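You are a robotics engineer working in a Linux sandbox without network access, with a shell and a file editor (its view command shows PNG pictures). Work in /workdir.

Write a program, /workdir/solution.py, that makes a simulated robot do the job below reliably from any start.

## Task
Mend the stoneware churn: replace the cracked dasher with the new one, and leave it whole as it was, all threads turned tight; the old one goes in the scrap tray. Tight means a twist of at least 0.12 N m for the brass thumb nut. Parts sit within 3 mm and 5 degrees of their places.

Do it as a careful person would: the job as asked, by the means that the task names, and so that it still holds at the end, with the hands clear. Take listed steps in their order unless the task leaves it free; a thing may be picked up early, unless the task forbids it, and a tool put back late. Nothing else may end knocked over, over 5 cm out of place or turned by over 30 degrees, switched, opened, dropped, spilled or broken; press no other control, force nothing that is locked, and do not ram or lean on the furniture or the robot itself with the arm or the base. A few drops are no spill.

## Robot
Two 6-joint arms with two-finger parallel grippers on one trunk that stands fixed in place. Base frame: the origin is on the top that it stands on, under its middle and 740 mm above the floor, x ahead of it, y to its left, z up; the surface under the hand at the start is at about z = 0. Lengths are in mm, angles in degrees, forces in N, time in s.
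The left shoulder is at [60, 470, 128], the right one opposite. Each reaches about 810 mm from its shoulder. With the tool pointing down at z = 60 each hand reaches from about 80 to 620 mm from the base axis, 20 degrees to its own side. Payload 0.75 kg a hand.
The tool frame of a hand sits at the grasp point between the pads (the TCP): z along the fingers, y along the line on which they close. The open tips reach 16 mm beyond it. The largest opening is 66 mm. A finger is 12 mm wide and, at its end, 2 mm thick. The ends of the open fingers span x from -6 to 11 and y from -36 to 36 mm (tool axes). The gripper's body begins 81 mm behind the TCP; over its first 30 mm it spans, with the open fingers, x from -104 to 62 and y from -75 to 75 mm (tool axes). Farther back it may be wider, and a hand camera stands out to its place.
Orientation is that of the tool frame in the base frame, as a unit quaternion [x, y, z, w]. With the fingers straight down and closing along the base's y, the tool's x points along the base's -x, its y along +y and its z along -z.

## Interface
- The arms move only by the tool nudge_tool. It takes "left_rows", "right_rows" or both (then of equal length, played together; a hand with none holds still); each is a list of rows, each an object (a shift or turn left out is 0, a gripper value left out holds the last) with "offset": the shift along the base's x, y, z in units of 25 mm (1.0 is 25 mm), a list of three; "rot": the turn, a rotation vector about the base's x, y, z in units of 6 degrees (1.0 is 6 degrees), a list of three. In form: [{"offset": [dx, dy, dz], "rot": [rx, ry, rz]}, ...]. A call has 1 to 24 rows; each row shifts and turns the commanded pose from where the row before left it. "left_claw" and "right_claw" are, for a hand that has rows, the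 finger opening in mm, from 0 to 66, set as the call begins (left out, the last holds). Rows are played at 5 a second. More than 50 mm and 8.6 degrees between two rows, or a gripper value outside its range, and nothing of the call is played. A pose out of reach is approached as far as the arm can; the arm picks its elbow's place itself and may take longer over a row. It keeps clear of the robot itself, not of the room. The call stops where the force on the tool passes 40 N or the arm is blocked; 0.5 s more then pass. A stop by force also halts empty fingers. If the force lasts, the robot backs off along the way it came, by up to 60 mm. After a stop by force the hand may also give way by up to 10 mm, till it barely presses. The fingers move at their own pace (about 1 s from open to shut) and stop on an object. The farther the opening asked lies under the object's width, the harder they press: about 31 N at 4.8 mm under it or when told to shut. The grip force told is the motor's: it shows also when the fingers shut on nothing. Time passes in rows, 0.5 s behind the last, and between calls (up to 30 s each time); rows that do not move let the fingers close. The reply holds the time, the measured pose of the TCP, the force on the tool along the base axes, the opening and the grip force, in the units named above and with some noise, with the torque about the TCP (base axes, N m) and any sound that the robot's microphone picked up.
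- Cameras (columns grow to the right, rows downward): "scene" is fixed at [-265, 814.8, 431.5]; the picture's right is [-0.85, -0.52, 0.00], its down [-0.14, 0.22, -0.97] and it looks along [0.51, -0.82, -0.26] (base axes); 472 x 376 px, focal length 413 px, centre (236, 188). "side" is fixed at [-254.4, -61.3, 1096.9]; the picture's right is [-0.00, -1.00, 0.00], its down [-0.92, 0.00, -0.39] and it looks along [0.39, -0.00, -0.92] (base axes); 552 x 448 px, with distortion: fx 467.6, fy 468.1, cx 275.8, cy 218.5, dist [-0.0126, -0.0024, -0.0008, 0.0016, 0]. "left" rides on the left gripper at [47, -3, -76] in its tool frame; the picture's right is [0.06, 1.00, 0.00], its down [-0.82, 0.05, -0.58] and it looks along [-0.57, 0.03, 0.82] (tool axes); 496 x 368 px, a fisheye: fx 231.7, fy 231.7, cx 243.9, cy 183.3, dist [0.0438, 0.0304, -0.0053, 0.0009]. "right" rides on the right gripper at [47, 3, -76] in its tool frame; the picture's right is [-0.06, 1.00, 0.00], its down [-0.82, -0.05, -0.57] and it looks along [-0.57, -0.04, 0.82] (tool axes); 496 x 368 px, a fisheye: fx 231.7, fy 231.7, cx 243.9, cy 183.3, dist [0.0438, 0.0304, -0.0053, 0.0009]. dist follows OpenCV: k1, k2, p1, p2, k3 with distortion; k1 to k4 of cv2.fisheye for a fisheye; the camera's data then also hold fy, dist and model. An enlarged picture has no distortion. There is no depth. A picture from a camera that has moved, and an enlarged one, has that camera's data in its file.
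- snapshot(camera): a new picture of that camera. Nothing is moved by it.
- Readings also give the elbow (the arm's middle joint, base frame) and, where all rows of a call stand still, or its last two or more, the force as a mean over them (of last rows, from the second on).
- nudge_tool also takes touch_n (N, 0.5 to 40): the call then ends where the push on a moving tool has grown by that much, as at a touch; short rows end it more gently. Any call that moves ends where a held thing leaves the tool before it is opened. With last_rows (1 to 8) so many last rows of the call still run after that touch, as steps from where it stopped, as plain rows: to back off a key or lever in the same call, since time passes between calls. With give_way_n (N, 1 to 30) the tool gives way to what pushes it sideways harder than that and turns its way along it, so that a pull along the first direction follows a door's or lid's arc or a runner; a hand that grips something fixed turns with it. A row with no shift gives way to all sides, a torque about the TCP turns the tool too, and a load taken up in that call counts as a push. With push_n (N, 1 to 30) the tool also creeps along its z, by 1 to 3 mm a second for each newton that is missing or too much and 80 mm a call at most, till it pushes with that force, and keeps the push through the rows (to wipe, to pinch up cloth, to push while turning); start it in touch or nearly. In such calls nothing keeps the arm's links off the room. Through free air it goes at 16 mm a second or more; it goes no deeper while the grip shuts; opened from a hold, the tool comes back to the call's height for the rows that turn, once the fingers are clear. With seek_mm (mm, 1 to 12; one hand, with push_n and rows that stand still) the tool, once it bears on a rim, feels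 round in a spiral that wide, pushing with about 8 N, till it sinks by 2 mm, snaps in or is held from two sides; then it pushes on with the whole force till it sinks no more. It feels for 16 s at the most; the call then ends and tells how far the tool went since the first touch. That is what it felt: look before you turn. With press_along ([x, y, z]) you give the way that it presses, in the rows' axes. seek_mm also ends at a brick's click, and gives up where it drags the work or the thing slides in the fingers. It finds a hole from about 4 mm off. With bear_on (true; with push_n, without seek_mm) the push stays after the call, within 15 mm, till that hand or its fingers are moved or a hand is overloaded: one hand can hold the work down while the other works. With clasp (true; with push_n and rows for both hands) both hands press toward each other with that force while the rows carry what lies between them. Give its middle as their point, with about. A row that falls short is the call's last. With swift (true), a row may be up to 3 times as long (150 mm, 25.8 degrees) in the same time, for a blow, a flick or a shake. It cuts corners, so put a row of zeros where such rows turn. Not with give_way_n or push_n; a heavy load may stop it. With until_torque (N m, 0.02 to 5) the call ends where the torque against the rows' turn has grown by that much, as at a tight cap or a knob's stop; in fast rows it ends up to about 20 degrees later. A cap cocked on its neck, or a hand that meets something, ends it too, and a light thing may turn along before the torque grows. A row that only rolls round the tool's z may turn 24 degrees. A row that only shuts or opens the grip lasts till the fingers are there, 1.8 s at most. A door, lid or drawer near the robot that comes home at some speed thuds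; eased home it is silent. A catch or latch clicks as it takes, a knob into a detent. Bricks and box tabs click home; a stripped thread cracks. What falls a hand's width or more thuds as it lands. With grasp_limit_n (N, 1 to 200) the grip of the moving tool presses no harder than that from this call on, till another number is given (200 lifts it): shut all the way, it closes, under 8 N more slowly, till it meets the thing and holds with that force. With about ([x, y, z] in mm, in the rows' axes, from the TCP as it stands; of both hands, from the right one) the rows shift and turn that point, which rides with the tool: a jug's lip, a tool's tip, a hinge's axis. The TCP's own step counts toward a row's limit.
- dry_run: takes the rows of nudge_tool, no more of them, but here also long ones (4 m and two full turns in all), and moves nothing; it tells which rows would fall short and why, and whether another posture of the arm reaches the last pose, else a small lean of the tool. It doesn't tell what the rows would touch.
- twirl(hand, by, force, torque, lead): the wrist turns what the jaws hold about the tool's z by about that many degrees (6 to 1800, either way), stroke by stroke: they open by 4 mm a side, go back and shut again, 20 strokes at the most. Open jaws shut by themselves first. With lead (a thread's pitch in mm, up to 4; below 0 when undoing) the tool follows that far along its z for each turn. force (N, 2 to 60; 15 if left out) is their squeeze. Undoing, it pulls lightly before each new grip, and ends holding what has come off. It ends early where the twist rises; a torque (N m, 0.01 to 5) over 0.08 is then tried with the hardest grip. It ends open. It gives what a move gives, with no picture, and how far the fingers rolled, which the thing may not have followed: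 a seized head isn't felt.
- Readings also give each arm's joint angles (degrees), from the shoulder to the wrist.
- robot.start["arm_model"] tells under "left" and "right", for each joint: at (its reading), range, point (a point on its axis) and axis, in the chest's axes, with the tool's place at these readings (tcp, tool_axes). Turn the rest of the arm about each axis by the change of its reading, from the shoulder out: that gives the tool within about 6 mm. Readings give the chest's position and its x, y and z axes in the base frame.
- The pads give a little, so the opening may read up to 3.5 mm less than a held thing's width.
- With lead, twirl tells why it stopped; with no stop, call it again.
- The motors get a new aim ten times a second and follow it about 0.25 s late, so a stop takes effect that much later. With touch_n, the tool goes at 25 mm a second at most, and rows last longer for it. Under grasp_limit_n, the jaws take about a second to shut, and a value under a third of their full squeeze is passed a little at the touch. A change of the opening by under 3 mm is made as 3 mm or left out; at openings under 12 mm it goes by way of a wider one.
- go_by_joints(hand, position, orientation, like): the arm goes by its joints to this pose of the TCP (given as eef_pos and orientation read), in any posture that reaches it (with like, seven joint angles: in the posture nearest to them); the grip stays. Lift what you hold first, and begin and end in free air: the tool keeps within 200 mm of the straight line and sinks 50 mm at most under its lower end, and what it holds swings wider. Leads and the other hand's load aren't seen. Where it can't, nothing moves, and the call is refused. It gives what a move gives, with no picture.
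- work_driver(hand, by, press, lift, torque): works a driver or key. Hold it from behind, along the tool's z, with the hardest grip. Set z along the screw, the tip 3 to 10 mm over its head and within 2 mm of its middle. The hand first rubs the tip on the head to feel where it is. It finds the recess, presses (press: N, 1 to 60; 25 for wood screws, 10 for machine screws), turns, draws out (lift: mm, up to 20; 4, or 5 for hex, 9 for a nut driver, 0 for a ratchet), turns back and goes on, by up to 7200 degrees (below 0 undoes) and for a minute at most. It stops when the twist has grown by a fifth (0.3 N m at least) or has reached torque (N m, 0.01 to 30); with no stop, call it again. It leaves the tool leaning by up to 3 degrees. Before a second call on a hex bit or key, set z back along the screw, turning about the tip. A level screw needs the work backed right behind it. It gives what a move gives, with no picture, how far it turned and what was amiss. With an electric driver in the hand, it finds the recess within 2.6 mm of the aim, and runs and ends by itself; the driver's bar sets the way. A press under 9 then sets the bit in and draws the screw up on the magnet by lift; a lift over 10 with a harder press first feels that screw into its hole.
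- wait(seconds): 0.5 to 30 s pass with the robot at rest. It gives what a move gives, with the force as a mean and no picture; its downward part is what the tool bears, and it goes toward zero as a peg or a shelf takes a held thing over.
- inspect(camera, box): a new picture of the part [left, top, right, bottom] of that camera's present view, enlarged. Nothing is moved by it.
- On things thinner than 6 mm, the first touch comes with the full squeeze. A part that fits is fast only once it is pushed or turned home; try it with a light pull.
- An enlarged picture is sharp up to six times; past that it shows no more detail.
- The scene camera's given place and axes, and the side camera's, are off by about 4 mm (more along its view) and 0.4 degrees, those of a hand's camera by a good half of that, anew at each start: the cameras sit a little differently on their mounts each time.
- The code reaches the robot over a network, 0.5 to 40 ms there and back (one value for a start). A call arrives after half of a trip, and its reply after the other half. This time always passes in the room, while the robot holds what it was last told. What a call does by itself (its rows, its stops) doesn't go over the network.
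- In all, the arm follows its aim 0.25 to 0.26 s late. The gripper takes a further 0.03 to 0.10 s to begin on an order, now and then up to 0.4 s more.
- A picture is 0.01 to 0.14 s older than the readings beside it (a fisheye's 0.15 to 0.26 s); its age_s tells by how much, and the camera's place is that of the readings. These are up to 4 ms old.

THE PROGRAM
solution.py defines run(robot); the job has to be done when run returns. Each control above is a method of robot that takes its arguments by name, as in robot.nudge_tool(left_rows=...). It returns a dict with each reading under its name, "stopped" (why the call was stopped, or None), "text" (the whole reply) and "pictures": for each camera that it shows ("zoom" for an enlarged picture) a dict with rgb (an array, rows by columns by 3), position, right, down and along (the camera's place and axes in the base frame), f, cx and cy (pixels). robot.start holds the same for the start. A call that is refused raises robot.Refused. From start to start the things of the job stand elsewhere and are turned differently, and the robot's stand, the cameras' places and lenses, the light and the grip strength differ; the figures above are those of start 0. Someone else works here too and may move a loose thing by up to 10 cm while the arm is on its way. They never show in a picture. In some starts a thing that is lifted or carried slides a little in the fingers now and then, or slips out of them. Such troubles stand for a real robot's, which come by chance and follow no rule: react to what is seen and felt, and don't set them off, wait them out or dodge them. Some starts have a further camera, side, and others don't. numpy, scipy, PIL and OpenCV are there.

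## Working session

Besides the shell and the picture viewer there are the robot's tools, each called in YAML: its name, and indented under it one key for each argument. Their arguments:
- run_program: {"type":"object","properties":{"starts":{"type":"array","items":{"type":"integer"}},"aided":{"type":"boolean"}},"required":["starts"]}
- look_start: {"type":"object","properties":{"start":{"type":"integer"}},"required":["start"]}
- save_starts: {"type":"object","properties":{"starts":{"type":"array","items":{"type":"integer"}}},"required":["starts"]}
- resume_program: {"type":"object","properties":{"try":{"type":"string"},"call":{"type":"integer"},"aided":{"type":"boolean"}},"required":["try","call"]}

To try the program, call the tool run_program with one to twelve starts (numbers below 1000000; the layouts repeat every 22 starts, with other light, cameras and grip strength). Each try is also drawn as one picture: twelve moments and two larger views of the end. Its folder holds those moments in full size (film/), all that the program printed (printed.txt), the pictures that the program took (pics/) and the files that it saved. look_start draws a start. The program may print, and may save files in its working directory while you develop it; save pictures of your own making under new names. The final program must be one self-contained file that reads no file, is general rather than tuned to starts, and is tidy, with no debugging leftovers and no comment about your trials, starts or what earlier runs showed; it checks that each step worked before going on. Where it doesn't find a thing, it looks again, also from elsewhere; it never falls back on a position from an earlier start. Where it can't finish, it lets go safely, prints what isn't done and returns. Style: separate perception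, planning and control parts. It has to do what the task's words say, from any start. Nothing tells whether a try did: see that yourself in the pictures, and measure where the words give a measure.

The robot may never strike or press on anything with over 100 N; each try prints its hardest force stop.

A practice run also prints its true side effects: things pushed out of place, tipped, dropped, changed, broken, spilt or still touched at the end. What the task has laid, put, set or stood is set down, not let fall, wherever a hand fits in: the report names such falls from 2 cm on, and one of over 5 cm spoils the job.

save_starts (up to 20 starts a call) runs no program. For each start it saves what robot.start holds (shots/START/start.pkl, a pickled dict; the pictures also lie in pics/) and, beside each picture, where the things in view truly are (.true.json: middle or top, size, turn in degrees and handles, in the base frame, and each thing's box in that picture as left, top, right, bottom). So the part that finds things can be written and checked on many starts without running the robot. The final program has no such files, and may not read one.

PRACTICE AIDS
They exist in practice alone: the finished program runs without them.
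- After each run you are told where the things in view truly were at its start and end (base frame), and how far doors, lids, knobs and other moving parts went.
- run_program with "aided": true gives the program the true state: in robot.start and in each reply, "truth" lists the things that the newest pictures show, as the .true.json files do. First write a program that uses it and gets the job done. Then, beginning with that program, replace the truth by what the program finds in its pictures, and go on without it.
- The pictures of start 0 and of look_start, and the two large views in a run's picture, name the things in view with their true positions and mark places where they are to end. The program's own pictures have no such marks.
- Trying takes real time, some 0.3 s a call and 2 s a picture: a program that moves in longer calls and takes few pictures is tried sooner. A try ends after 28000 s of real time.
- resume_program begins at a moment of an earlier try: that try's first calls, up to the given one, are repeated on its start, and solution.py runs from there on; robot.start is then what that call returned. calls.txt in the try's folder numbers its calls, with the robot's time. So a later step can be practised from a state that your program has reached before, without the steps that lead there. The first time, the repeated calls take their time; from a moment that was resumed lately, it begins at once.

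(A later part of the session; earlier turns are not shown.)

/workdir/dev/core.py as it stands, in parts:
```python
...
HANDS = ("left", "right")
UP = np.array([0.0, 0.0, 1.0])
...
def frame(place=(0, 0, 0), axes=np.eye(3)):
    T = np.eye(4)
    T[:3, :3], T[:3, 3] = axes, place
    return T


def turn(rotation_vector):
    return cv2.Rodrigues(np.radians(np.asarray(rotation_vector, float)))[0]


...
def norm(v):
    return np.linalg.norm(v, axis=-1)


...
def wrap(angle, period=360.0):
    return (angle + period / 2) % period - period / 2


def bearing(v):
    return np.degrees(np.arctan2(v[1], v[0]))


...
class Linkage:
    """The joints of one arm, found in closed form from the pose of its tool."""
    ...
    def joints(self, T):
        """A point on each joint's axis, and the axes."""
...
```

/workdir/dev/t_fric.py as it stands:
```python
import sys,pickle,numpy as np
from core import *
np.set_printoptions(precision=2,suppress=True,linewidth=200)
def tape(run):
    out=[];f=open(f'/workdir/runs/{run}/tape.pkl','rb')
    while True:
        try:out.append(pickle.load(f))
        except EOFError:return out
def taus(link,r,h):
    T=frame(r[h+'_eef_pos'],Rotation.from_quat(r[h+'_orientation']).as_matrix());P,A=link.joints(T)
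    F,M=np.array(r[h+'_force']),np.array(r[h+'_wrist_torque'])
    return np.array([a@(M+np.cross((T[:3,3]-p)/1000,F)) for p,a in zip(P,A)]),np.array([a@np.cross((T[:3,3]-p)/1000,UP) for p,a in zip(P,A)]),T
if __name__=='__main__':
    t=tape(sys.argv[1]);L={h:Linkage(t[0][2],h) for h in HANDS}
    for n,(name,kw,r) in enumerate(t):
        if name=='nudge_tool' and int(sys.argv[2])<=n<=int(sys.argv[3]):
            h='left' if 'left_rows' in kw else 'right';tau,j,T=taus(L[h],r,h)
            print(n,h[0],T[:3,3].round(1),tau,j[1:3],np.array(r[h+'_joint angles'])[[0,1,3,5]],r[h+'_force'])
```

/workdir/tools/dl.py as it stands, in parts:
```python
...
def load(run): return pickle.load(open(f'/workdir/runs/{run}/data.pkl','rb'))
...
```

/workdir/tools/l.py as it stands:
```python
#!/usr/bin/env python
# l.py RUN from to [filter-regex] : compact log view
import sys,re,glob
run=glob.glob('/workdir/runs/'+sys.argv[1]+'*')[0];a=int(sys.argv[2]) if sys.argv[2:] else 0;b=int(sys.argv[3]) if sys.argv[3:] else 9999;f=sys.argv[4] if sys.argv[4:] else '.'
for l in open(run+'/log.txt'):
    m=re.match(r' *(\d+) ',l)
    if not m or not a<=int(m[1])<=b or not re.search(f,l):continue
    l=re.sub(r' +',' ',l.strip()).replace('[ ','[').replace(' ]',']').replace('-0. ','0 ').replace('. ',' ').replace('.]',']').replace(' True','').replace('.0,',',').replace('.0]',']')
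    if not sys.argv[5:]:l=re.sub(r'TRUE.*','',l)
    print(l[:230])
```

```bash
cd /workdir; tools/l.py 016_start4 54 210 | cut -c1-150
```

```text
54  r s15.0 <[182.1 -13.7 197.5]|105 t0.4> [5 17 4] gap 8.4 [1.5 0.7] lag 0.0 push 0
55  r s8.4 <[183.2 -12.8 189.5]|105 t0.1> [4 16 3] gap 0.4 [0.5 -0.2] lag 0.4 push 0
56  r s8.0 <[183.2 -12.6 181.6]|105 t0.1> [3 16 3] gap 11.5 [0.4 -0.3] lag 0.5 push 0
57  r s8.0 <[184.3 -13.9 171.2]|105 t0.1> [4 16 2] gap 1.1 [-0.7 0.9] lag 0.0 push 0
58  r s1.5 <[183.3 -13.7 170.6]|105 t0.2> [4 14 2] gap 0.5 [0.3 0.8] lag 0.9 push 0
59  r s4.0 <[183.7 -12.7 169.2]|105 t0.4> [3 14 3] gap 5.1 [-0.1 -0.3] lag 3.5 push 1
60  r s4.0 <[183.9 -13.1 167.1]|104 t0.4> [1 2 -2] gap 3.0 [-0.3 0.1] lag 5.4 push -4
61  r s3.0 <[184 -13.2 167.1]|105 t0.3> [1 6 2] gap 3.0 [-0.4 0.2] lag 8.4 push 0
62  r s3.0 <[183.9 -13.1 167.1]|105 t0.4> [0 0 -1] gap 3.0 [-0.3 0.1] lag 11.4 push -3
63  r s3.0 <[183.3 -13.2 165.6]|105 t0.3> [2 5 5] gap 1.5 [0.4 0.2] lag 13.0 push 3
64  r grip <[183.5 -13.6 164.1]|105 t0.3> F [3 9 5] Tz -0.01 op 25.2
65  r roll <[183.4 -14.3 164.9]|44 t0.4> F [-2 -9 -8] Tz -0.01 op 25.2
65 > regrip_nut right -150.00
66  r grip <[182.5 -14.9 165.1]|45 t0.6> F [-1 -6 -3] Tz 0.01 op 40.2
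67  r roll <[182.2 -14.3 165.8]|105 t0.1> F [-3 -9 -3] Tz 0.00 op 40.2
68 # observe churn m 0.87 s 0.72 <[183.8 -13.3 -0]|-119 t0.1> d [-0.1 -0.1 0 0 0 -0] 
68 # measure nut m 0.81 s 1.00 <[183.8 -13 143]|-119 t0.5> d [0.1 0 0.4 0 0 0] off <[-0.2 0 143]|-0 t0.4> 
69  r regrip_nut <[182.9 -13.3 167.3]|105 t0.2> F [-3 -6 -1] Tz 0.03 op 40.2
69 < regrip_nut 0.98
70  r grip <[183.8 -12.9 167.3]|105 t0.4> F [-1 -3 2] Tz -0.02 op 25.2
71  r roll <[184.2 -13 167.8]|44 t0.7> F [-2 -10 -9] Tz -0.05 op 25.2
71 > regrip_nut right -150.00
72  r grip <[184.1 -13.1 167.8]|44 t0.5> F [0 -3 -1] Tz -0.06 op 40.2
73  r roll <[183.6 -12.9 167.8]|106 t0.3> F [-1 -3 -1] Tz 0.06 op 40.2
74 # observe churn m 0.84 s 0.73 <[183.8 -13.3 -0]|-119 t0.1> d [0 0.1 0 0 0 -0] 
74 # measure nut m 0.70 s 1.00 <[183.8 -13.2 143.4]|-119 t0.5> d [0.1 0.1 0.4 0 0.1 0] off <[-0.1 0.1 143.4]|0 t0.4> 
75  r regrip_nut <[183.5 -13 167.7]|105 t0.4> F [-2 -11 -3] Tz 0.04 op 40.2
75 < regrip_nut 1.41
76  r grip <[183.7 -12.9 167.8]|105 t0.3> F [-3 -10 1] Tz 0.02 op 25.2
77  r roll <[183.9 -13.2 168.1]|44 t0.6> F [-3 -13 -2] Tz 0.00 op 25.2
77 > regrip_nut right -150.00
78  r grip <[183.8 -13.4 168.5]|45 t0.5> F [-4 -12 -4] Tz -0.02 op 40.2
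79  r roll <[183.9 -13.8 166.6]|105 t0.1> F [-2 -11 -5] Tz 0.03 op 40.2
80 # observe churn m 0.79 s 0.72 <[183.9 -13.4 -0]|-119 t0.1> d [0 0.1 0 0 0 0] 
80 # measure nut m 0.78 s 1.00 <[184.1 -13.4 144]|-119 t0.5> d [0.1 0.2 0.6 0 0 0] off <[0 0.3 144]|0 t0.4> 
81  r regrip_nut <[183.9 -13.5 166.7]|104 t0.1> F [-2 -9 -3] Tz 0.02 op 40.2
81 < regrip_nut 1.98
82  r grip <[183.9 -13.6 166.7]|105 t0.3> F [-1 -2 2] Tz 0.01 op 25.2
83  r roll <[183.6 -13.4 167.3]|44 t0.4> F [-4 -14 -6] Tz 0.00 op 25.2
83 > regrip_nut right -150.00
84  r grip <[183.9 -13.3 167.4]|44 t0.2> F [-2 -10 -3] Tz -0.01 op 40.2
85  r roll <[184.3 -13 167.7]|105 t0.2> F [-3 -12 -5] Tz 0.01 op 40.2
86 # observe churn m 0.79 s 0.73 <[183.9 -13.3 -0]|-119 t0.1> d [0 0 0 0 0 0] 
86 # measure nut m 0.78 s 1.00 <[184.1 -13.6 144.9]|-119 t0.4> d [0.1 0.1 1 0 -0.1 -0] off <[0.2 0.4 145]|0 t0.4> 
87  r regrip_nut <[184.4 -12.9 167.2]|105 t0.1> F [0 -1 1] Tz 0.04 op 40.2
87 < regrip_nut 2.96
88  r grip <[183.9 -13.2 167.3]|105 t0.2> F [-2 -8 0] Tz 0.04 op 25.2
89  r roll <[183.9 -13.3 167.8]|44 t0.5> F [-1 -6 -3] Tz -0.02 op 25.2
89 > regrip_nut right -150.00
90  r grip <[183.5 -13.6 168.1]|45 t0.4> F [-3 -10 -3] Tz -0.02 op 40.2
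91  r roll <[183.4 -12.8 166.6]|105 t0.1> F [-2 -7 -2] Tz 0.03 op 40.2
92 # observe churn m 0.84 s 0.74 <[183.9 -13.3 -0]|-119 t0.1> d [-0.1 0 0 0 0 -0] 
92 # measure nut m 0.79 s 1.00 <[184 -13.5 145.2]|-119 t0.6> d [0 -0.1 0.3 0.1 0 -0] off <[0.2 0.3 145.2]|-0 t0.5> 
93  r regrip_nut <[183 -13.4 166.9]|105 t0.1> F [-2 -11 -3] Tz 0.03 op 40.2
93 < regrip_nut 3.25
94  r grip <[183.6 -13.6 166.8]|105 t0.1> F [1 1 4] Tz -0.01 op 25.5
95  r roll <[183.4 -13.4 167.5]|44 t0.5> F [0 -4 -3] Tz -0.03 op 25.2
95 > regrip_nut right -150.00
96  r grip <[183.4 -14.4 167.7]|44 t0.5> F [-2 -9 -4] Tz -0.05 op 40.2
97  r roll <[184 -14.9 167]|105 t0.4> F [-2 -9 -3] Tz 0.02 op 40.2
98 # observe churn m 0.79 s 0.71 <[183.8 -13.3 -0]|-119 t0.1> d [0.1 -0.1 0 0 0 -0] 
98 # measure nut m 0.75 s 1.00 <[183.8 -13.6 146]|-119 t0.6> d [0.1 0 0.7 0 0 -0] off <[0.3 0.3 146]|-0 t0.5> 
99  r regrip_nut <[183.6 -13.4 167.5]|105 t0.1> F [1 0 2] Tz 0.00 op 40.2
99 < regrip_nut 3.99
100  r grip <[183.9 -13.3 167.6]|105 t0.1> F [0 -2 0] Tz 0.02 op 25.2
101  r roll <[183.4 -13.3 168.4]|44 t0.4> F [-2 -9 -2] Tz -0.08 op 25.2
101 > regrip_nut right -150.00
102  r grip <[183.2 -13.1 168.6]|44 t0.4> F [-1 -5 -3] Tz -0.04 op 40.2
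103  r roll <[183 -12.6 168.1]|106 t0.1> F [1 -2 -2] Tz 0.05 op 40.2
104 # observe churn m 0.78 s 0.73 <[183.8 -13.3 -0]|-119 t0.1> d [0 0 0 0 0 -0] 
104 # measure nut m 0.73 s 1.00 <[183.9 -13.8 146.7]|-119 t0.6> d [0.1 0.2 0.7 0.1 0 0] off <[0.4 0.5 146.7]|-0 t0.6> 
105  r regrip_nut <[182.9 -12.5 168.1]|105 t0.2> F [-1 -1 0] Tz 0.02 op 40.2
106  r regrip_nut <[182.7 -13.1 168.2]|104 t0.2> F [-1 -2 -2] Tz 0.05 op 40.2
107  r regrip_nut <[184.5 -13.6 168.2]|104 t0.3> F [0 3 1] Tz 0.02 op 40.2
107 < regrip_nut 4.72
108  r grip <[184 -13.6 168.2]|104 t0.3> F [-1 0 1] Tz -0.02 op 25.2
109  r roll <[183.9 -14 171.9]|44 t0.8> F [-2 -4 -2] Tz -0.01 op 25.2
109 > regrip_nut right -150.00
110  r grip <[184.2 -14 171.9]|45 t0.8> F [-2 -5 -1] Tz -0.03 op 40.2
111  r roll <[185.8 -14.7 169.5]|105 t0.3> F [0 -4 -2] Tz 0.01 op 40.2
112 # observe churn m 0.78 s 0.71 <[183.8 -13.2 -0]|-119 t0.1> d [-0.1 -0.1 0 0 0 0] 
112 # measure nut m 0.65 s 1.00 <[183.8 -13.6 146.8]|-119 t0.7> d [0 -0.1 0.1 0.1 0 0] off <[0.4 0.4 146.9]|-0 t0.7> 
113  r regrip_nut <[184.4 -15 173.2]|105 t0.1> F [-3 -12 -5] Tz 0.04 op 40.2
114  r regrip_nut <[183.5 -13.2 172]|105 t0.4> F [0 -4 2] Tz 0.02 op 40.2
114 < regrip_nut 4.85
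115  r grip <[183.6 -13.1 171.3]|105 t0.4> F [-1 -4 4] Tz 0.01 op 25.2
116  r roll <[183.3 -13.2 171.4]|44 t0.7> F [-1 -6 2] Tz -0.02 op 25.2
116 > regrip_nut right -150.00
117  r grip <[183.1 -13.1 171]|44 t0.5> F [-1 -1 2] Tz -0.04 op 40.2
118  r roll <[183.4 -13.2 170.6]|105 t0.2> F [-1 -9 -2] Tz 0.01 op 40.2
119 # observe churn m 0.81 s 0.74 <[184 -13.1 -0]|-119 t0.1> d [-0.2 0.2 0 0 0 -0] 
119 # measure nut m 0.74 s 1.00 <[184 -13.4 147.1]|-119 t0.8> d [-0.1 -0.1 0.2 0.1 -0.1 0] off <[0.3 0.3 147.1]|-0 t0.8> 
120  r regrip_nut <[183.1 -12.9 170.2]|105 t0.2> F [-1 -6 0] Tz 0.00 op 40.2
120 < regrip_nut 5.08
120 > let_go right nut
121  r grip <[183.1 -12.9 170]|105 t0.2> F [0 -2 2] Tz -0.01 op 40.2
122  r let_go <[183.5 -10.9 227.4]|105 t0.2> F [-4 -16 -8] Tz 0.03 op 40.2
122 > bring nut table
122 > plan nut table
122 < plan (right,<[183.8 -13.2 168.6]|-105 t0.0>,(<[240 -190 0]|57 t0.0>,None))
122 > pick right nut <[183.8 -13.2 168.6]|-105 t0.0>
122 > take_hold right nut <[183.8 -13.2 168.6]|-105 t0.0>
122 > regard right churn <[183.8 -13.2 223.6]|-105 t0.0>
123  r travel <[183.6 -13.8 224.9]|-119 t1.4> F [-2 -9 -3] Tz -0.01 op 40.2
124  r travel <[184.2 -11.4 216.3]|-105 t1.2> F [2 10 4] Tz -0.04 op 40.2
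125 # observe churn m 0.74 s 0.89 <[183.6 -13.5 -0]|-119 t0.1> d [0.6 -0.2 0 0 0 0.1] 
125 < regard sight
126 # measure nut m 0.84 s 1.00 <[183.1 -13.1 148.8]|-119 t0.5> d [-0.4 -0.7 1.7 -0.3 0 -0] off <[-0.1 -0.4 148.8]|-0 t0.5> 
127  r s15.0 <[184 -11.5 192.5]|-105 t1.1> [4 16 5] gap -2.8 [-1 -1.5] lag 0.0 push 0
128  r s8.0 <[183 -13.9 183.9]|-105 t0.1> [5 16 4] gap 7.7 [0 0.9] lag 0.0 push 0
129  r s7.7 <[182 -12.6 177.4]|-105 t0.5> [5 15 3] gap 1.1 [1 -0.3] lag 1.1 push -0
130  r s1.5 <[181.2 -14 176.4]|-105 t0.1> [-2 0 -4] gap 0.1 [1.8 1.1] lag 1.6 push -8
131  r s4.0 <[182.5 -13.7 176.4]|-105 t0.2> [1 4 1] gap 6.2 [0.5 0.8] lag 5.7 push -3
132  r s4.0 <[183.5 -13.1 174.7]|-105 t0.5> [3 10 4] gap 4.4 [-0.5 0.1] lag 7.9 push 0
133  r s4.0 <[183.4 -13.3 173.4]|-105 t0.5> [1 7 2] gap 3.1 [-0.4 0.3] lag 10.6 push -2
134  r s3.1 <[183.2 -13.5 171.5]|-105 t0.5> [1 8 4] gap 1.2 [-0.2 0.5] lag 11.8 push 0
135  r grip <[183.1 -13.6 171.1]|-105 t0.5> F [1 4 2] Tz 0.01 op 25.2
136  r s5.0 <[182.9 -14 171.6]|-105 t0.3> [-3 -7 -6] gap 7.5 [0.2 0.4] lag 4.5 push 6
137  r s5.0 <[183 -14.3 177.3]|-105 t0.2> [0 -8 -6] gap 1.7 [0.1 0.8] lag 0.0 push 0
138  r s1.7 <[183.5 -13.2 179.5]|-105 t0.5> [-2 -9 -6] gap -0.4 [-0.3 -0.3] lag 0.0 push 0
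139  r s9.8 <[183.1 -13.9 188.6]|-105 t0.2> [-2 -8 -6] gap 0.7 [0.1 0.3] lag 0.7 push 0
140  r pick <[183.1 -13.9 189]|-105 t0.2> F [-2 -8 -5] Tz -0.01 op 25.2
141 # measure nut m 0.90 s 0.71 <[183.1 -13.7 166.7]|-119 t0.5> d [0.1 0.2 0 -0.3 0.1 -0] off <[-0.1 0 22.3]|14 t0.7> 
141 > set_down right nut <[240 -190 0]|57 t0.0> None
142  r travel <[239 -189.6 143]|-154 t2.0> F [1 3 2] Tz 0.04 op 25.2
143  r travel <[240.2 -191.2 74.2]|-154 t1.0> F [0 2 4] Tz 0.02 op 25.2
144 # measure nut m 0.92 s 0.70 <[240.6 -190.8 51.9]|-168 t0.4> d [0 0 0 -0.2 -0.1 -0] off <[-0.1 0.1 22.4]|14 t0.7> 
145  r s15.0 <[239.3 -190.3 58.7]|-154 t0.8> [0 0 3] gap 29.4 [0.4 0.1] lag 0.0 push 0
146  r s15.0 <[239.9 -189.8 43.5]|-154 t0.6> [1 1 4] gap 14.1 [-0.2 -0.4] lag 0.0 push 0
147  r s14.1 <[239.5 -190.1 29.5]|-154 t0.5> [1 1 4] gap 0.1 [0.2 -0.1] lag 0.1 push 0
148  r s3.0 <[239.8 -188.8 26.4]|-154 t0.7> [0 1 4] gap 8.1 [-0.1 -1.4] lag 0.1 push 0
149  r s3.0 <[239.8 -188.8 23.4]|-154 t0.5> [0 2 5] gap 5.0 [-0.1 -1.4] lag 0.0 push 0
150  r s3.0 <[239.9 -189.3 22.5]|-154 t0.9> [1 4 17] gap 4.2 [-0.2 -0.9] lag 2.2 push 12
151  r s3.0 <[240 -189.1 21.7]|-154 t1.0> [-1 3 18] gap 3.3 [-0.3 -1.1] lag 4.3 push 13
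151 > let_go right nut
152  r grip <[239.5 -190.1 18.5]|-154 t1.0> F [0 3 6] Tz 0.04 op 40.0
153  r let_go <[237.6 -196.2 64.1]|-154 t1.6> F [0 2 -7] Tz 0.01 op 40.2
154 # observe nut m 0.78 s 1.00 <[240.4 -188.9 0]|-168 t0.0> d [0 0.1 0 0 0 -0] 
154 > bring crank table
154 > plan crank table
154 < plan (right,<[182.5 -14.3 147.7]|-119 t0.0>,(<[360 -490 0]|-4 t0.0>,None))
154 > pick right crank <[182.5 -14.3 147.7]|-119 t0.0>
154 > take_hold right crank <[182.5 -14.3 147.7]|-119 t0.0>
155  r grip <[237.1 -195.7 64.5]|-154 t1.4> F [0 1 -7] Tz 0.01 op 50.2
155 > regard right churn <[182.5 -14.3 202.7]|-119 t0.0>
156  r travel <[212.3 -65.4 211]|-130 t0.8> F [-4 -11 -5] Tz -0.02 op 50.2
157  r travel <[183.4 -12.2 200.8]|-119 t0.4> F [-3 -13 -5] Tz -0.01 op 50.2
158 # observe churn m 0.89 s 0.86 <[183 -13.4 -0]|-119 t0.1> d [-0.1 -0.2 0 0 0 -0] 
158 < regard sight
159 # measure crank m 0.92 s 0.94 <[183 -13 130.1]|-119 t5.7> d [-0.3 -0.1 0.8 1 2.5 0.5] off <[-0.3 -0.1 130.1]|0 t5.7> 
160  r s15.0 <[182.1 -13.3 188.4]|-119 t0.2> [1 3 4] gap 14.9 [-0.3 -1.1] lag 0.0 push 0
161  r s14.9 <[181.4 -13.4 168.9]|-119 t0.3> [3 7 4] gap -4.6 [0.4 -1] lag 0.0 push 0
162  r s8.0 <[180.7 -15.1 158.3]|-119 t0.6> [2 8 4] gap 3.7 [1.1 0.7] lag 0.0 push 0
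163  r s3.7 <[180.8 -14.4 151.4]|-118 t0.3> [4 11 3] gap -3.1 [1 -0] lag 0.0 push 0
164  r s2.9 <[181 -13.9 149.3]|-118 t0.1> [2 10 2] gap 0.8 [0.8 -0.5] lag 0.8 push 0
165  r grip <[181.6 -14.4 147.5]|-118 t0.1> F [2 9 2] Tz -0.02 op 33.5
166  r s5.0 <[181.6 -14.6 147.9]|-118 t0.1> [0 0 -6] gap 7.6 [0 0.2] lag 4.6 push 6
167  r s5.0 <[181.5 -15 153]|-118 t0.4> [0 -1 -6] gap 2.5 [0.1 0.6] lag 0.0 push 0
168  r s2.5 <[181.5 -15.1 154.8]|-118 t0.4> [0 -3 -5] gap 0.7 [0.1 0.7] lag 0.7 push 0
169  r s14.0 <[181.8 -13.6 170.4]|-118 t0.3> [-1 -3 -6] gap 2.0 [-0.2 -0.8] lag 0.0 push 0
170  r s2.0 <[181.9 -13.7 171.7]|-118 t0.3> [0 -1 -6] gap 0.7 [-0.3 -0.7] lag 0.7 push 0
171  r pick <[181.9 -13.7 172]|-118 t0.3> F [0 1 -5] Tz 0.00 op 33.5
172 # measure crank m 0.85 s 0.74 <[182.7 -12.5 154.9]|-118 t5.4> d [0.4 -0.5 0.3 -0.2 -0.1 0.2] off <[-1.5 -0.1 17.1]|0 t5.7> 
172 > set_down right crank <[360 -490 0]|-4 t0.0> None
173  r travel <[358.3 -492.5 138.4]|176 t3.2> F [0 0 4] Tz -0.08 op 33.5
174  r travel <[359.7 -488.3 67.1]|176 t5.7> F [0 -1 4] Tz 0.00 op 33.5
175 # measure crank m 0.93 s 0.74 <[359.5 -487.9 50]|176 t0.3> d [0 0 0 -0.1 0 -0] off <[-1.5 -0.1 17]|0 t5.7> 
176  r s15.0 <[361.4 -488.8 51.5]|176 t5.9> [1 1 4] gap 27.4 [-1.3 -1.4] lag 0.0 push 0
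177  r s15.0 <[359.7 -490.3 37.8]|176 t5.6> [0 0 5] gap 13.7 [0.5 0.1] lag 1.3 push 1
178  r s13.7 <[360 -490.5 23.5]|176 t5.6> [1 0 4] gap -0.6 [0.1 0.3] lag 0.7 push 0
179  r s3.0 <[359.7 -490.5 20.4]|176 t5.7> [1 0 4] gap 7.3 [0.4 0.3] lag 0.6 push 0
180  r s3.0 <[359.5 -490.5 17.3]|176 t6.0> [-5 -1 6] gap 4.2 [0.6 0.3] lag 0.5 push 0
181  r s3.0 <[360.3 -490.3 16.9]|176 t5.8> [-3 -1 16] gap 3.8 [-0.2 0] lag 3.1 push 10
181 > let_go right crank
182  r grip <[361.2 -484.6 16.8]|177 t5.8> F [0 7 20] Tz -0.11 op 48.2
183  r let_go <[363 -490.5 62.2]|177 t7.6> F [2 0 -6] Tz -0.04 op 49.5
184 # observe crank m 0.90 s 0.98 <[360.3 -490.2 -0]|176 t0.0> d [-0.1 0.1 0 0 0 0.1] 
184 > bring lid table
184 > plan lid table
184 < plan (right,<[182.7 -13.1 136.1]|-125 t0.0>,(<[140 -190 0]|74 t0.0>,None))
184 > pick right lid <[182.7 -13.1 136.1]|-125 t0.0>
184 > take_hold right lid <[182.7 -13.1 136.1]|-125 t0.0>
185  r grip <[363.3 -490.7 63.1]|177 t7.5> F [0 -1 -6] Tz -0.04 op 63.5
185 > regard right churn <[182.7 -13.1 191.1]|-125 t0.0>
186  r travel <[169.9 -70.8 197.3]|-125 t1.7> F [-3 -11 -4] Tz 0.05 op 63.5
187  r travel <[184.5 -13.8 190.7]|-125 t0.3> F [-4 -14 -5] Tz 0.01 op 63.5
188 # observe churn m 0.92 s 0.89 <[182.9 -13.3 -0]|-119 t0.1> d [0 0 0 0 0 0] 
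188 < regard sight
189 # measure lid m 0.97 s 0.89 <[182.8 -13.3 100.4]|-119 t0.2> d [0.1 0.1 0.3 0 0.1 0] off <[0.1 0 100.5]|-0 t0.2> 
190  r s15.0 <[182.7 -12.5 179.5]|-125 t0.3> [1 2 4] gap 18.1 [0 -0.7] lag 0.0 push 0
191  r s15.0 <[182.9 -13.6 163]|-125 t0.3> [1 2 4] gap 1.5 [-0.2 0.4] lag 0.0 push 0
192  r s1.5 <[183.6 -13.1 159.3]|-125 t0.1> [2 3 5] gap -2.1 [-0.9 -0.1] lag 0.0 push 0
193  r s8.0 <[183.1 -13.1 152.8]|-125 t0.3> [-1 -6 0] gap 10.3 [-0.4 -0.1] lag 1.5 push -6
194  r s8.0 <[181.9 -13 146.9]|-125 t0.1> [0 2 4] gap 4.5 [0.8 -0.2] lag 3.6 push -0
195  r s4.5 <[181.8 -13.8 142.2]|-125 t0.1> [0 3 4] gap -0.3 [0.9 0.6] lag 3.3 push -2
196  r s4.0 <[182.5 -13.2 139.5]|-125 t0.0> [-1 3 4] gap 3.0 [0.2 0] lag 4.6 push -1
197  r s3.0 <[182.6 -14.2 134.3]|-125 t0.1> [1 6 12] gap -2.2 [0.1 0.9] lag 2.5 push 7
198  r grip <[183.1 -14.4 134.2]|-125 t0.1> F [2 6 10] Tz -0.05 op 45.0
199  r s5.0 <[182.8 -14.9 134.5]|-125 t0.1> [-3 -11 -6] gap 7.8 [0.3 0.5] lag 4.8 push 6
200  r s5.0 <[182.7 -15.2 138.4]|-125 t0.5> [-4 -12 -6] gap 3.8 [0.4 0.9] lag 0.0 push 0
201  r s3.8 <[183.6 -14.5 140.9]|-125 t0.2> [-3 -12 -5] gap 1.4 [-0.5 0.2] lag 1.4 push -1
202  r s1.5 <[183.9 -13.8 142.3]|-125 t0.1> [0 -2 0] gap -0.0 [-0.8 -0.5] lag 1.5 push -5
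203  r s14.0 <[183.7 -14.6 148.6]|-125 t0.5> [-1 -7 -6] gap 52.2 [-0.6 0.2] lag 9.1 push -0
204  r s14.0 <[183.8 -13.2 160.3]|-125 t0.3> [-1 -6 -6] gap 40.5 [-0.7 -1.2] lag 11.5 push 1
205  r s14.0 <[183.5 -13.1 172.2]|-125 t0.5> [0 -3 -7] gap 28.6 [-0.4 -1.2] lag 13.5 push 1
206  r s14.0 <[183 -12.9 180.5]|-125 t0.5> [1 2 -7] gap 20.3 [0.1 -1.4] lag 19.2 push 2
206 ! pick Trouble("the lid didn't come off")
206 ! bring Trouble("the lid didn't come off")
206 Traceback (most recent call last):
```

```bash
cd /workdir; tools/l.py 016_start0 215 300 | grep -v '> \(regard\|take_hold\|let_go\|plan\|pick\)\|< regard' | cut -c1-130; python - <<'E'
import pickle
f=open('/workdir/runs/016_start0/tape.pkl','rb')
for i in range(4):
    n,kw,r=pickle.load(f);print(n,list((r.get('pictures') or {}).keys()))
E
ls runs/016_start0/pics | wc -l
```

```text
215  l s14.0 <[144.5 240.9 154.5]|110 t0.5> [-2 0 -8] gap 47.2 [1.1 0.3] lag 4.9 push 2
216  l s14.0 <[145.3 241.1 168.5]|110 t0.2> [0 -1 -7] gap 33.2 [0.3 0.2] lag 4.8 push 0
217  l s14.0 <[146.2 241 182.6]|110 t0.2> [0 0 -8] gap 19.1 [-0.6 0.2] lag 4.7 push 1
218  l s14.0 <[146.2 241 196.4]|110 t0.2> [0 0 -8] gap 5.3 [-0.6 0.2] lag 4.9 push 1
219  l s5.3 <[146.2 241 202.5]|110 t0.3> [1 -1 -8] gap -0.8 [-0.6 0.2] lag 4.1 push 2
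220  l pick <[146.2 241 202.9]|110 t0.3> F [1 0 -8] Tz -0.03 op 44.5
221 # measure lid m 0.96 s 0.68 <[146.2 240.6 168.2]|-90 t1.0> d [0 1.2 0.1 0.5 -0.7 -0] off <[-0.2 -0.2 34.7]|-159 t0.7> 
221 > set_down left lid <[340 390 0]|-16 t0.0> None
222  l travel <[338.1 388.2 155.5]|169 t0.7> F [1 -1 3] Tz 0.00 op 44.5
223  l travel <[341.4 391.8 82.6]|170 t0.5> F [1 -2 4] Tz -0.01 op 44.5
224 # measure lid m 0.96 s 0.68 <[341.3 391.6 47.9]|-31 t0.2> d [0 0 -0.1 0 0 0] off <[-0.2 -0.2 34.7]|-159 t0.7> 
225  l s15.0 <[341.1 389.9 67.8]|169 t0.8> [2 0 3] gap 26.0 [-0.8 0.3] lag 0.0 push 0
226  l s15.0 <[340.3 389.7 53.1]|169 t0.7> [2 -1 3] gap 11.4 [0 0.6] lag 0.4 push 0
227  l s11.4 <[340.6 390.3 42.2]|169 t0.7> [1 0 3] gap 0.5 [-0.3 -0] lag 0.8 push 0
228  l s3.0 <[340.4 390.3 39.3]|169 t0.7> [3 -1 3] gap 8.6 [-0.1 -0.1] lag 0.9 push 0
229  l s3.0 <[340 390.8 36.2]|170 t0.6> [2 1 7] gap 5.4 [0.3 -0.5] lag 0.8 push 0
230  l s3.0 <[340 390.8 35.8]|170 t0.7> [-2 1 15] gap 5.0 [0.3 -0.5] lag 3.4 push 8
231  l grip <[339.9 390.8 35.8]|170 t0.7> F [0 0 -2] Tz 0.02 op 64.5
232  l let_go <[336.7 390.4 81.6]|169 t2.7> F [-1 0 -8] Tz 0.01 op 64.5
233 # observe lid m 0.96 s 0.90 <[340.1 390.4 0.1]|-31 t0.0> d [0.5 0 0.1 0 0 0] 
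233 > bring old dasher tray
233 < plan (left,<[144.2 240.1 115.9]|110 t0.0>,(<[100 70 0]|0 t0.0>,relay))
234  l grip <[338.1 390.1 82.2]|170 t2.5> F [2 0 -6] Tz 0.01 op 42.4
235  l travel <[151.5 237.8 218.2]|111 t0.8> F [4 -8 4] Tz 0.04 op 42.4
236  l travel <[141.5 241.7 173.7]|109 t0.7> F [2 -4 5] Tz 0.01 op 42.4
237 # observe churn m 0.78 s 0.88 <[144.7 240.6 -0.1]|-91 t0.1> d [-0.3 0.3 0 0 0 -0.1] 
238 # measure old dasher m 0.78 s 0.96 <[144.7 241 30]|-90 t0.1> d [-0.4 0.1 0.1 -0.2 0 0] off <[-0.4 0.1 30.1]|0 t0.2> 
239  l s15.0 <[143.6 241.1 161.4]|110 t0.6> [1 -2 5] gap 20.4 [1.3 -0.2] lag 0.0 push 0
240  l s15.0 <[145.9 240.4 146]|110 t0.1> [0 -2 5] gap 5.0 [-1 0.4] lag 0.0 push 0
241  l s5.0 <[145 241.3 139.6]|110 t0.0> [1 -2 5] gap -1.4 [-0.1 -0.4] lag 0.0 push 0
242  l s8.0 <[144.8 241 131.8]|110 t0.0> [0 0 6] gap 9.8 [0.1 -0.1] lag 0.2 push 0
243  l s8.0 <[144.5 241.1 124.3]|110 t0.1> [1 -2 6] gap 2.3 [0.4 -0.3] lag 0.7 push 0
244  l s2.3 <[144.5 240.2 121.4]|110 t0.4> [1 0 5] gap -0.6 [0.4 0.6] lag 0.1 push 0
245  l s4.0 <[145.2 240.8 118.1]|110 t0.1> [0 -1 5] gap 2.1 [-0.3 -0] lag 0.8 push 0
246  l s2.1 <[145.2 241 116]|110 t0.1> [0 -1 6] gap 0.0 [-0.4 -0.2] lag 0.8 push 0
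247  l grip <[145.3 241.4 114.1]|111 t0.3> F [1 0 2] Tz -0.01 op 19.5
248  l s5.0 <[144.8 241.9 114.5]|111 t0.4> [0 0 -8] gap 7.6 [0.4 -0.5] lag 4.6 push 8
249  l s5.0 <[144.6 241.8 117.7]|111 t0.8> [0 -1 -7] gap 4.4 [0.7 -0.4] lag 0.0 push 0
250  l s4.4 <[144.9 241.6 119.6]|110 t0.6> [1 -4 -7] gap 2.5 [0.4 -0.2] lag 2.5 push 1
251  l s2.5 <[145 241.7 121.6]|111 t0.6> [-1 -5 -7] gap 0.4 [0.3 -0.4] lag 2.9 push 0
252  l s14.0 <[145.4 241.2 134.8]|111 t0.6> [-2 -1 -9] gap 116.1 [-0.1 0.2] lag 3.7 push 2
253  l s14.0 <[144.9 241 148.7]|111 t0.2> [-1 0 -8] gap 102.2 [0.4 0.4] lag 3.8 push 1
254  l s14.0 <[144.8 241.7 163.4]|110 t0.1> [-2 -1 -8] gap 87.6 [0.5 -0.3] lag 3.2 push 1
255  l s14.0 <[145.3 241.1 176.2]|111 t0.3> [-3 -1 -8] gap 74.7 [0 0.3] lag 4.3 push 1
256  l s14.0 <[145.4 241.3 190.4]|111 t0.5> [-4 -1 -8] gap 60.5 [-0.1 0.1] lag 4.1 push 1
257  l s14.0 <[145.3 241.3 204.3]|111 t0.4> [-2 0 -8] gap 46.6 [0 0.1] lag 4.2 push 2
258  l s14.0 <[145.5 240.7 219.1]|111 t0.4> [-3 0 -8] gap 31.8 [-0.2 0.7] lag 3.4 push 1
259  l s14.0 <[146.3 240.6 233.9]|111 t0.2> [-1 1 -7] gap 17.0 [-1 0.8] lag 2.6 push 1
260  l s14.0 <[146.8 241.1 247.9]|111 t0.4> [0 1 -6] gap 3.1 [-1.6 0.3] lag 2.7 push -1
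261  l s3.1 <[144.6 241.6 252.5]|111 t0.3> [-1 2 -6] gap -1.5 [0.6 -0.2] lag 1.1 push -1
262  l pick <[144.9 241.6 253.2]|111 t0.4> F [-1 2 -7] Tz 0.03 op 19.5
263 # measure old dasher m 0.91 s 0.64 <[144.2 241.3 168.9]|-90 t0.7> d [-0.3 -0.2 -0.2 -0.6 0.3 -0.4] off <[0.1 -0.3 84.3]|-159 t
263 > set_down left old dasher <[100 70 0]|0 t0.0> relay
264  l travel <[100.9 71.5 202.1]|111 t1.6> F [0 -1 4] Tz -0.01 op 19.5
265  l travel <[97.6 69.7 131.9]|111 t0.8> F [0 -2 4] Tz -0.01 op 19.5
266 # measure old dasher m 0.92 s 0.64 <[98.2 68.9 47.7]|-90 t0.2> d [0 0 0 0 0 -0] off <[0.2 -0.3 84.3]|-159 t0.6> 
267  l s15.0 <[98.8 70.7 117.7]|111 t0.6> [0 -1 3] gap 26.4 [0.9 -0] lag 0.0 push 0
268  l s15.0 <[100.4 71.1 101.8]|111 t0.8> [-1 -2 2] gap 10.5 [-0.7 -0.4] lag 0.0 push 0
269  l s10.5 <[100.7 70.9 91.5]|111 t0.7> [0 0 2] gap 0.2 [-1 -0.3] lag 0.2 push 0
270  l s3.0 <[100.4 71.4 87.2]|111 t0.4> [-1 2 3] gap 6.9 [-0.7 -0.8] lag 0.0 push 0
271  l s3.0 <[99.9 69.5 85.9]|111 t0.5> [0 -2 3] gap 5.6 [-0.2 1.1] lag 1.7 push -0
272  l s3.0 <[99.7 69.9 82.8]|111 t0.7> [0 -4 7] gap 2.5 [0.1 0.8] lag 1.6 push 4
273  l s2.5 <[99.6 69.8 82.6]|111 t0.8> [1 -7 13] gap 2.4 [0.2 0.8] lag 3.9 push 10
274  l grip <[99.5 69.9 82.7]|111 t0.9> F [0 -2 2] Tz 0.01 op 41.6
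275  l let_go <[98.6 75.7 122.8]|111 t1.5> F [1 -1 -6] Tz 0.02 op 41.6
276 # observe old dasher m 0.76 s 0.94 <[99.5 69.5 -0]|-90 t0.0> d [-0.7 -0.2 0 0 0 -0.2] 
276 < plan (right,<[99.5 69.5 86]|-114 t0.0>,(<[105 -230 4]|110 t0.0>,tray))
277  l travel <[341.4 398.7 341.7]|168 t0.9> F [8 -3 9] Tz 0.07 op 65.5
278  l travel <[329.3 447.5 331.6]|175 t0.1> F [10 -1 8] Tz 0.01 op 65.5
279  r grip <[323.5 -449 335.4]|-175 t0.4> F [2 0 2] Tz 0.00 op 42.1
281  r travel <[149.1 42.1 163.9]|-119 t0.3> F [-4 -17 -5] Tz -0.01 op 42.1
282  r travel <[98.7 68.7 155.6]|-114 t0.2> F [-2 -20 -6] Tz 0.04 op 42.1
283 # observe old dasher m 0.86 s 0.98 <[101.2 68.8 -0.1]|-91 t0.1> d [0.7 1.7 0 0 0 -1.1] 
284  r s15.0 <[100.3 69.9 139.1]|-114 t0.4> [1 8 4] gap 28.1 [0.8 -1.1] lag 0.0 push 0
285  r s15.0 <[101.2 68.2 110.6]|-114 t1.3> [1 18 3] gap -0.3 [-0.1 0.6] lag 0.0 push 0
286  r take_hold <[101.2 68.3 110.4]|-114 t1.3> F [1 18 2] Tz 0.00 op 42.1
287 # observe old dasher m 0.85 s 0.93 <[101.2 68.8 -0.1]|-91 t0.1> d [0 0 0 0 0 -0] 
288  r s8.0 <[101.3 67.6 97.1]|-114 t0.6> [2 21 1] gap 5.2 [-0.2 1.1] lag 0.0 push 0
289  r s5.2 <[101.5 68.8 91.3]|-114 t0.2> [2 20 1] gap -0.6 [-0.3 0] lag 0.0 push 0
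290  r s4.0 <[101.5 68.5 87.4]|-114 t0.3> [2 20 1] gap 1.5 [-0.4 0.3] lag 0.1 push 0
291  r s1.5 <[102.5 68.2 87.5]|-114 t0.3> [2 15 0] gap 1.5 [-1.3 0.6] lag 1.7 push -1
292  r s1.5 <[101.8 68.2 87.5]|-114 t0.3> [0 -2 -4] gap 1.5 [-0.6 0.6] lag 3.2 push -5
293  r s1.5 <[101.2 68.4 88]|-114 t0.3> [0 -6 -4] gap 2.0 [-0.1 0.4] lag 5.2 push -5
294  r s2.0 <[100.1 69.6 90.3]|-114 t0.5> [-1 -10 -4] gap 4.4 [1 -0.8] lag 9.6 push -5
295  r s4.0 <[100.4 69.9 91.6]|-114 t0.6> [0 2 2] gap 5.6 [0.7 -1.1] lag 14.9 push 1
295 ! take_hold Trouble("the fingers didn't get down round the old dasher")
295 ! pick Trouble("the fingers didn't get down round the old dasher")
295 ! bring Trouble("the fingers didn't get down round the old dasher")
295 Traceback (most recent call last):
start ['scene', 'right', 'left', 'side']
nudge_tool []
snapshot ['left']
nudge_tool []
104
```

```bash
cd /workdir/dev; cat > t_joint.py <<'E'
import sys,pickle,numpy as np
from core import *
from t_fric import tape
np.set_printoptions(precision=2,suppress=True,linewidth=200)
def angles(link,T):
    P,A=link.joints(T);up,fo=P[2]-P[1],A[3];ac=A[1];out=np.cross(ac,UP)
    a=np.degrees(np.arctan2(up@out,up[2]));b=np.degrees(np.arctan2(fo@out,fo[2]))
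    sa=lambda u,v,ax:np.degrees(np.arctan2(np.cross(u,v)@ax,u@v))
    return np.array([bearing(out),a,b-a,sa(ac,A[4],fo),sa(fo,A[5],A[4]),sa(A[4],T[:3,1],A[5])])
def rd(r,h):return frame(r[h+'_eef_pos'],Rotation.from_quat(r[h+'_orientation']).as_matrix())
def series(run):
    t=tape(run);L={h:Linkage(t[0][2],h) for h in HANDS};C={h:rd(t[0][2],h) for h in HANDS};Q={h:angles(L[h],C[h]) for h in HANDS};out=[]
    for n,(name,kw,r) in enumerate(t):
        if name!='nudge_tool':continue
        h='left' if 'left_rows' in kw else 'right'
        for row in kw[h+'_rows']:C[h]=frame(C[h][:3,3]+25*np.array(row.get('offset',(0,0,0))),turn(6*np.array(row.get('rot',(0,0,0))))@C[h][:3,:3])
        T=rd(r,h)
        if r['stopped']:C[h]=T
        q=angles(L[h],T);e=wrap(angles(L[h],C[h])-q);P,A=L[h].joints(T);F=np.array(r[h+'_force'])
        out.append(dict(n=n,h=h,q=q,e=e,dq=wrap(q-Q[h]),T=T,C=C[h],F=F,M=np.array(r[h+'_wrist_torque']),P=P,A=A,ja=np.array(r[h+'_joint angles']),tw=np.array([a@np.cross((P[3]-p)/1000,F) for p,a in zip(P,A)])[:3],tt=np.array([a@np.cross((T[:3,3]-p)/1000,F) for p,a in zip(P,A)])[:3]));Q[h]=q
    return out
if __name__=='__main__':
    for s in series(sys.argv[1]):
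        if int(sys.argv[2])<=s['n']<=int(sys.argv[3]):print(s['n'],s['h'][0],'dq',s['dq'][[0,1,2,4]],'e',s['e'],'tw',s['tw'],'dP',(s['C']-s['T'])[:3,3].round(1))
E
python t_joint.py 016_start0 279 296;python t_joint.py 016_start4 50 67
```

```text
279 r dq [-0.19 -0.97  0.37  0.15] e [-0.18 -0.1  -0.22  0.06  0.13 -0.23] tw [ 0.07  0.04 -0.53] dP [-0.4 -0.7  1.6]
280 r dq [ 69.87  44.7  -28.47 -15.62] e [-0.21 -0.06 -0.95  0.3   0.57 -0.22] tw [ 0.08 -1.26  1.42] dP [1.  0.7 5.5]
281 r dq [ 5.78  5.15 -6.15  0.86] e [-0.19  0.1  -1.41  0.25  1.04 -0.3 ] tw [ 0.29 -1.33  1.19] dP [0.9 0.6 6.4]
282 r dq [ 5.73  6.43 -9.83  3.42] e [-0.33  0.56 -2.33  0.44  1.46 -0.28] tw [-0.07 -1.07  1.09] dP [1.7 1.4 6.8]
284 r dq [-0.81  0.02  2.95 -2.59] e [-0.42 -0.49 -0.53  0.46  0.29 -0.68] tw [-0.27 -0.44 -1.01] dP [2.4 0.3 7.4]
285 r dq [-0.14  0.07  5.33 -4.56] e [-0.38 -1.74 -0.83  0.4   0.59 -0.22] tw [ 0.26  1.67 -0.96] dP [ 2.3  0.9 20.8]
286 r dq [-0.    0.03 -0.02 -0.02] e [-0.38 -1.77 -0.82  0.39  0.6  -0.31] tw [ 0.36  1.93 -0.78] dP [ 2.3  0.8 21. ]
288 r dq [-0.01 -0.9   4.09 -3.92] e [-0.32 -2.25 -0.9   0.3   0.57  0.03] tw [ 0.28  2.98 -0.69] dP [ 2.2  2.  25.9]
289 r dq [-0.05 -0.07  1.23 -1.68] e [-0.21 -2.42 -0.7   0.1   0.46 -0.05] tw [ 0.22  2.9  -0.74] dP [ 1.9  1.9 26.5]
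290 r dq [ 0.   -0.28  1.25 -1.29] e [-0.12 -2.18 -1.11 -0.05  0.88  0.02] tw [-0.23  2.68 -0.9 ] dP [ 1.5  2.2 26.3]
291 r dq [ 0.02 -0.02  0.02  0.04] e [-0.04 -1.84 -1.43  0.13  1.06  0.03] tw [-0.3   2.33 -0.46] dP [ 0.1  2.8 24.8]
292 r dq [ 0.07 -0.02  0.04 -0.02] e [-0.03 -1.48 -1.79  0.3   1.27 -0.1 ] tw [-0.13  2.03  1.3 ] dP [-0.5  3.4 23.3]
293 r dq [ 0.05  0.03 -0.14  0.11] e [-0.08 -1.14 -2.01  0.48  1.37 -0.3 ] tw [-0.22  1.09  1.36] dP [-0.6  3.7 21.3]
294 r dq [-0.01 -0.05 -0.36  0.12] e [-0.12 -0.76 -1.85  0.29  1.34 -0.47] tw [0.01 0.45 1.46] dP [ 0.4  2.9 16.9]
295 r dq [ 0.04 -0.06 -0.12  0.05] e [-0.2  -0.34 -1.61  0.29  1.32 -0.3 ] tw [ 0.03 -0.6  -0.52] dP [ 1.1  1.8 11.7]
50 r dq [-0.1   0.   -3.59  3.53] e [-0.12 -1.65  0.48  0.59 -0.6  -0.05] tw [-0.1   0.77  1.39] dP [-1.5 -1.6 11.4]
51 r dq [ 0.11 -0.03  0.09 -0.24] e [-0.21 -2.51  0.99  0.88 -1.08  0.07] tw [-0.08  2.22  0.86] dP [-2.  -2.7 16. ]
54 r dq [-0.01 -1.13  5.03 -4.26] e [-0.42 -2.6   0.77  0.99 -1.13 -0.4 ] tw [-0.23  2.81 -0.88] dP [-0.5 -2.  17.9]
55 r dq [-0.16 -0.06  1.64 -1.87] e [-0.47 -2.72  1.04  0.98 -1.34 -0.72] tw [ 0.16  2.74 -0.83] dP [ 0.  -2.1 17.5]
56 r dq [-0.05 -0.02  1.54 -1.56] e [-0.48 -2.83  1.24  0.86 -1.44 -1.  ] tw [ 0.35  2.76 -0.78] dP [ 0.4 -2.5 17.4]
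57 r dq [-0.06 -0.19  2.29 -2.12] e [-0.42 -2.74  0.64  0.98 -0.92 -0.81] tw [ 0.12  2.95 -0.87] dP [-0.3 -1.6 19.8]
58 r dq [ 0.01 -0.01  0.13 -0.1 ] e [-0.36 -2.58  0.56  0.82 -1.03 -0.59] tw [ 0.04  2.69 -0.74] dP [-0.  -0.8 18.9]
59 r dq [-0.   -0.01  0.28 -0.63] e [-0.3  -2.4   0.79  0.68 -1.1  -0.37] tw [ 0.2   1.93 -1.12] dP [-0.1 -1.1 16.2]
60 r dq [ 0.03 -0.1   0.57 -0.53] e [-0.27 -2.1   0.66  0.7  -0.88 -0.77] tw [-0.32  1.7   0.65] dP [-0.4 -1.  14.3]
61 r dq [ 0.01  0.1  -0.16  0.21] e [-0.26 -1.87  0.88  0.81 -1.06 -0.87] tw [ 0.28  0.5  -0.71] dP [-0.9 -0.8 11.2]
62 r dq [-0.02 -0.1   0.16 -0.21] e [-0.23 -1.54  0.92  0.82 -1.03 -0.52] tw [-0.06  0.27  0.18] dP [-1.2 -0.7  8.2]
63 r dq [ 0.15  0.1   0.12 -0.03] e [-0.34 -1.31  0.85  1.01 -0.98 -0.34] tw [-0.18 -0.95 -1.49] dP [-0.8 -0.5  6.6]
64 r dq [-0.04 -0.05  0.37 -0.31] e [-0.3  -1.26  0.48  1.02 -0.67 -0.71] tw [-0.34 -0.19 -1.65] dP [-1.1 -0.1  8.1]
65 r dq [-0.28 -0.03 -0.09  0.29] e [ 0.07 -1.5   0.86  0.14 -1.33 -0.95] tw [-0.31  1.8   2.59] dP [-1.   0.6  8.2]
66 r dq [ 0.06  0.05 -0.12  0.4 ] e [ 0.01 -1.54  0.98  0.09 -1.72 -0.39] tw [-0.24  0.02  1.05] dP [-0.1  1.3  8. ]
67 r dq [ 0.29 -0.01 -0.11 -0.06] e [-0.37 -1.26  0.66  0.88 -1.15 -0.61] tw [ 0.26 -0.76  1.1 ] dP [0.2 0.6 7.3]
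```

```bash
cd /workdir/dev; ls ../runs | tr '\n' ' '; cat > t_band.py <<'E'
import sys,glob,os
from t_joint import *
from t_fric import tape
def last_dir(run):
    t=tape(run);return t
for run in sys.argv[1:]:
    S=series(run);t=tape(run)
    for h in HANDS:
        ss=[s for s in S if s['h']==h];link=Linkage(t[0][2],h);res=[]
        if len(ss)<12:continue
        for j in range(6):
            X=[];Y=[]
            for s in ss:
                rows=[r for r in t[s['n']][1][h+'_rows'] if r]
                if not rows or abs(s['dq'][j])<0.5 or s['F'][2]>9:continue
                r=rows[-1];B=frame(s['C'][:3,3]-25*np.array(r.get('offset',(0,0,0))),turn(-6*np.array(r.get('rot',(0,0,0))))@s['C'][:3,:3])
                d=wrap(angles(link,s['C'])-angles(link,B))[j]
                if np.sign(d)!=np.sign(s['dq'][j]) or abs(d)<0.3 or (len(rows)>2 and abs(d)<0.5):continue
                P=s['P'];rw=norm((P[3]-P[1])[:2])/300;re=np.sin(np.radians(s['q'][1]))
                X.append([np.sign(d),1]+([rw,re] if j in(1,2,4) else []));Y.append(s['e'][j])
            X=np.array(X);Y=np.array(Y)
            if len(X)<8:res.append('-');continue
            w=np.ones(len(Y))
            for _ in range(8):
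                c=np.linalg.lstsq(X*w[:,None],Y*w,rcond=None)[0];r=Y-X@c;w=1/np.sqrt(1+(r/0.2)**2)
            res.append('%s±%.2f(%d)'%(c.round(2),np.median(abs(r))*1.5,len(Y)))
        print(run,h,*res)
E
python t_band.py 016_start0 016_start4 2>&1 | tail
```

```text
003_start0 004_start0 005_start0 006_start0 006_start15 006_start9 007_start9 008_start9 009_start0 009_start9 010_start0 010_start9 011_start0 012_start0 012_start1 012_start10 012_start2 012_start3 012_start4 012_start5 012_start6 012_start7 012_start8 012_start9 013_start11 013_start12 013_start15 013_start16 013_start17 013_start18 013_start19 013_start20 013_start21 014_start4 015_start4 016_start0 016_start4 016_start0 left [ 0.22 -0.11]±0.25(23) [ 0.9   4.5  -4.16  3.27]±0.24(59) [ 0.49 -3.45  3.95 -5.17]±0.27(85) - [ 0.28 -1.86  0.74  0.86]±0.24(95) [-0.2  -0.07]±0.42(28)
016_start0 right [ 0.26 -0.13]±0.18(21) [ 0.82 -1.63  1.39 -2.2 ]±0.18(17) [ 0.35  7.92 -8.6   8.17]±0.19(20) - [ 0.33 -6.09  6.6  -6.23]±0.22(15) -
016_start4 left [ 0.27 -0.1 ]±0.20(13) [  0.77 -17.12  17.71 -18.24]±0.19(9) [  0.51  41.52 -44.07  44.3 ]±0.21(10) - - -
016_start4 right [0.32 0.16]±0.26(18) [ 1.2   4.31 -4.67  3.08]±0.28(29) [ 0.31 -3.81  4.1  -4.04]±0.34(56) - [ 0.38  0.4  -0.73  0.54]±0.26(58) [ 0.07 -0.18]±0.16(15)
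```

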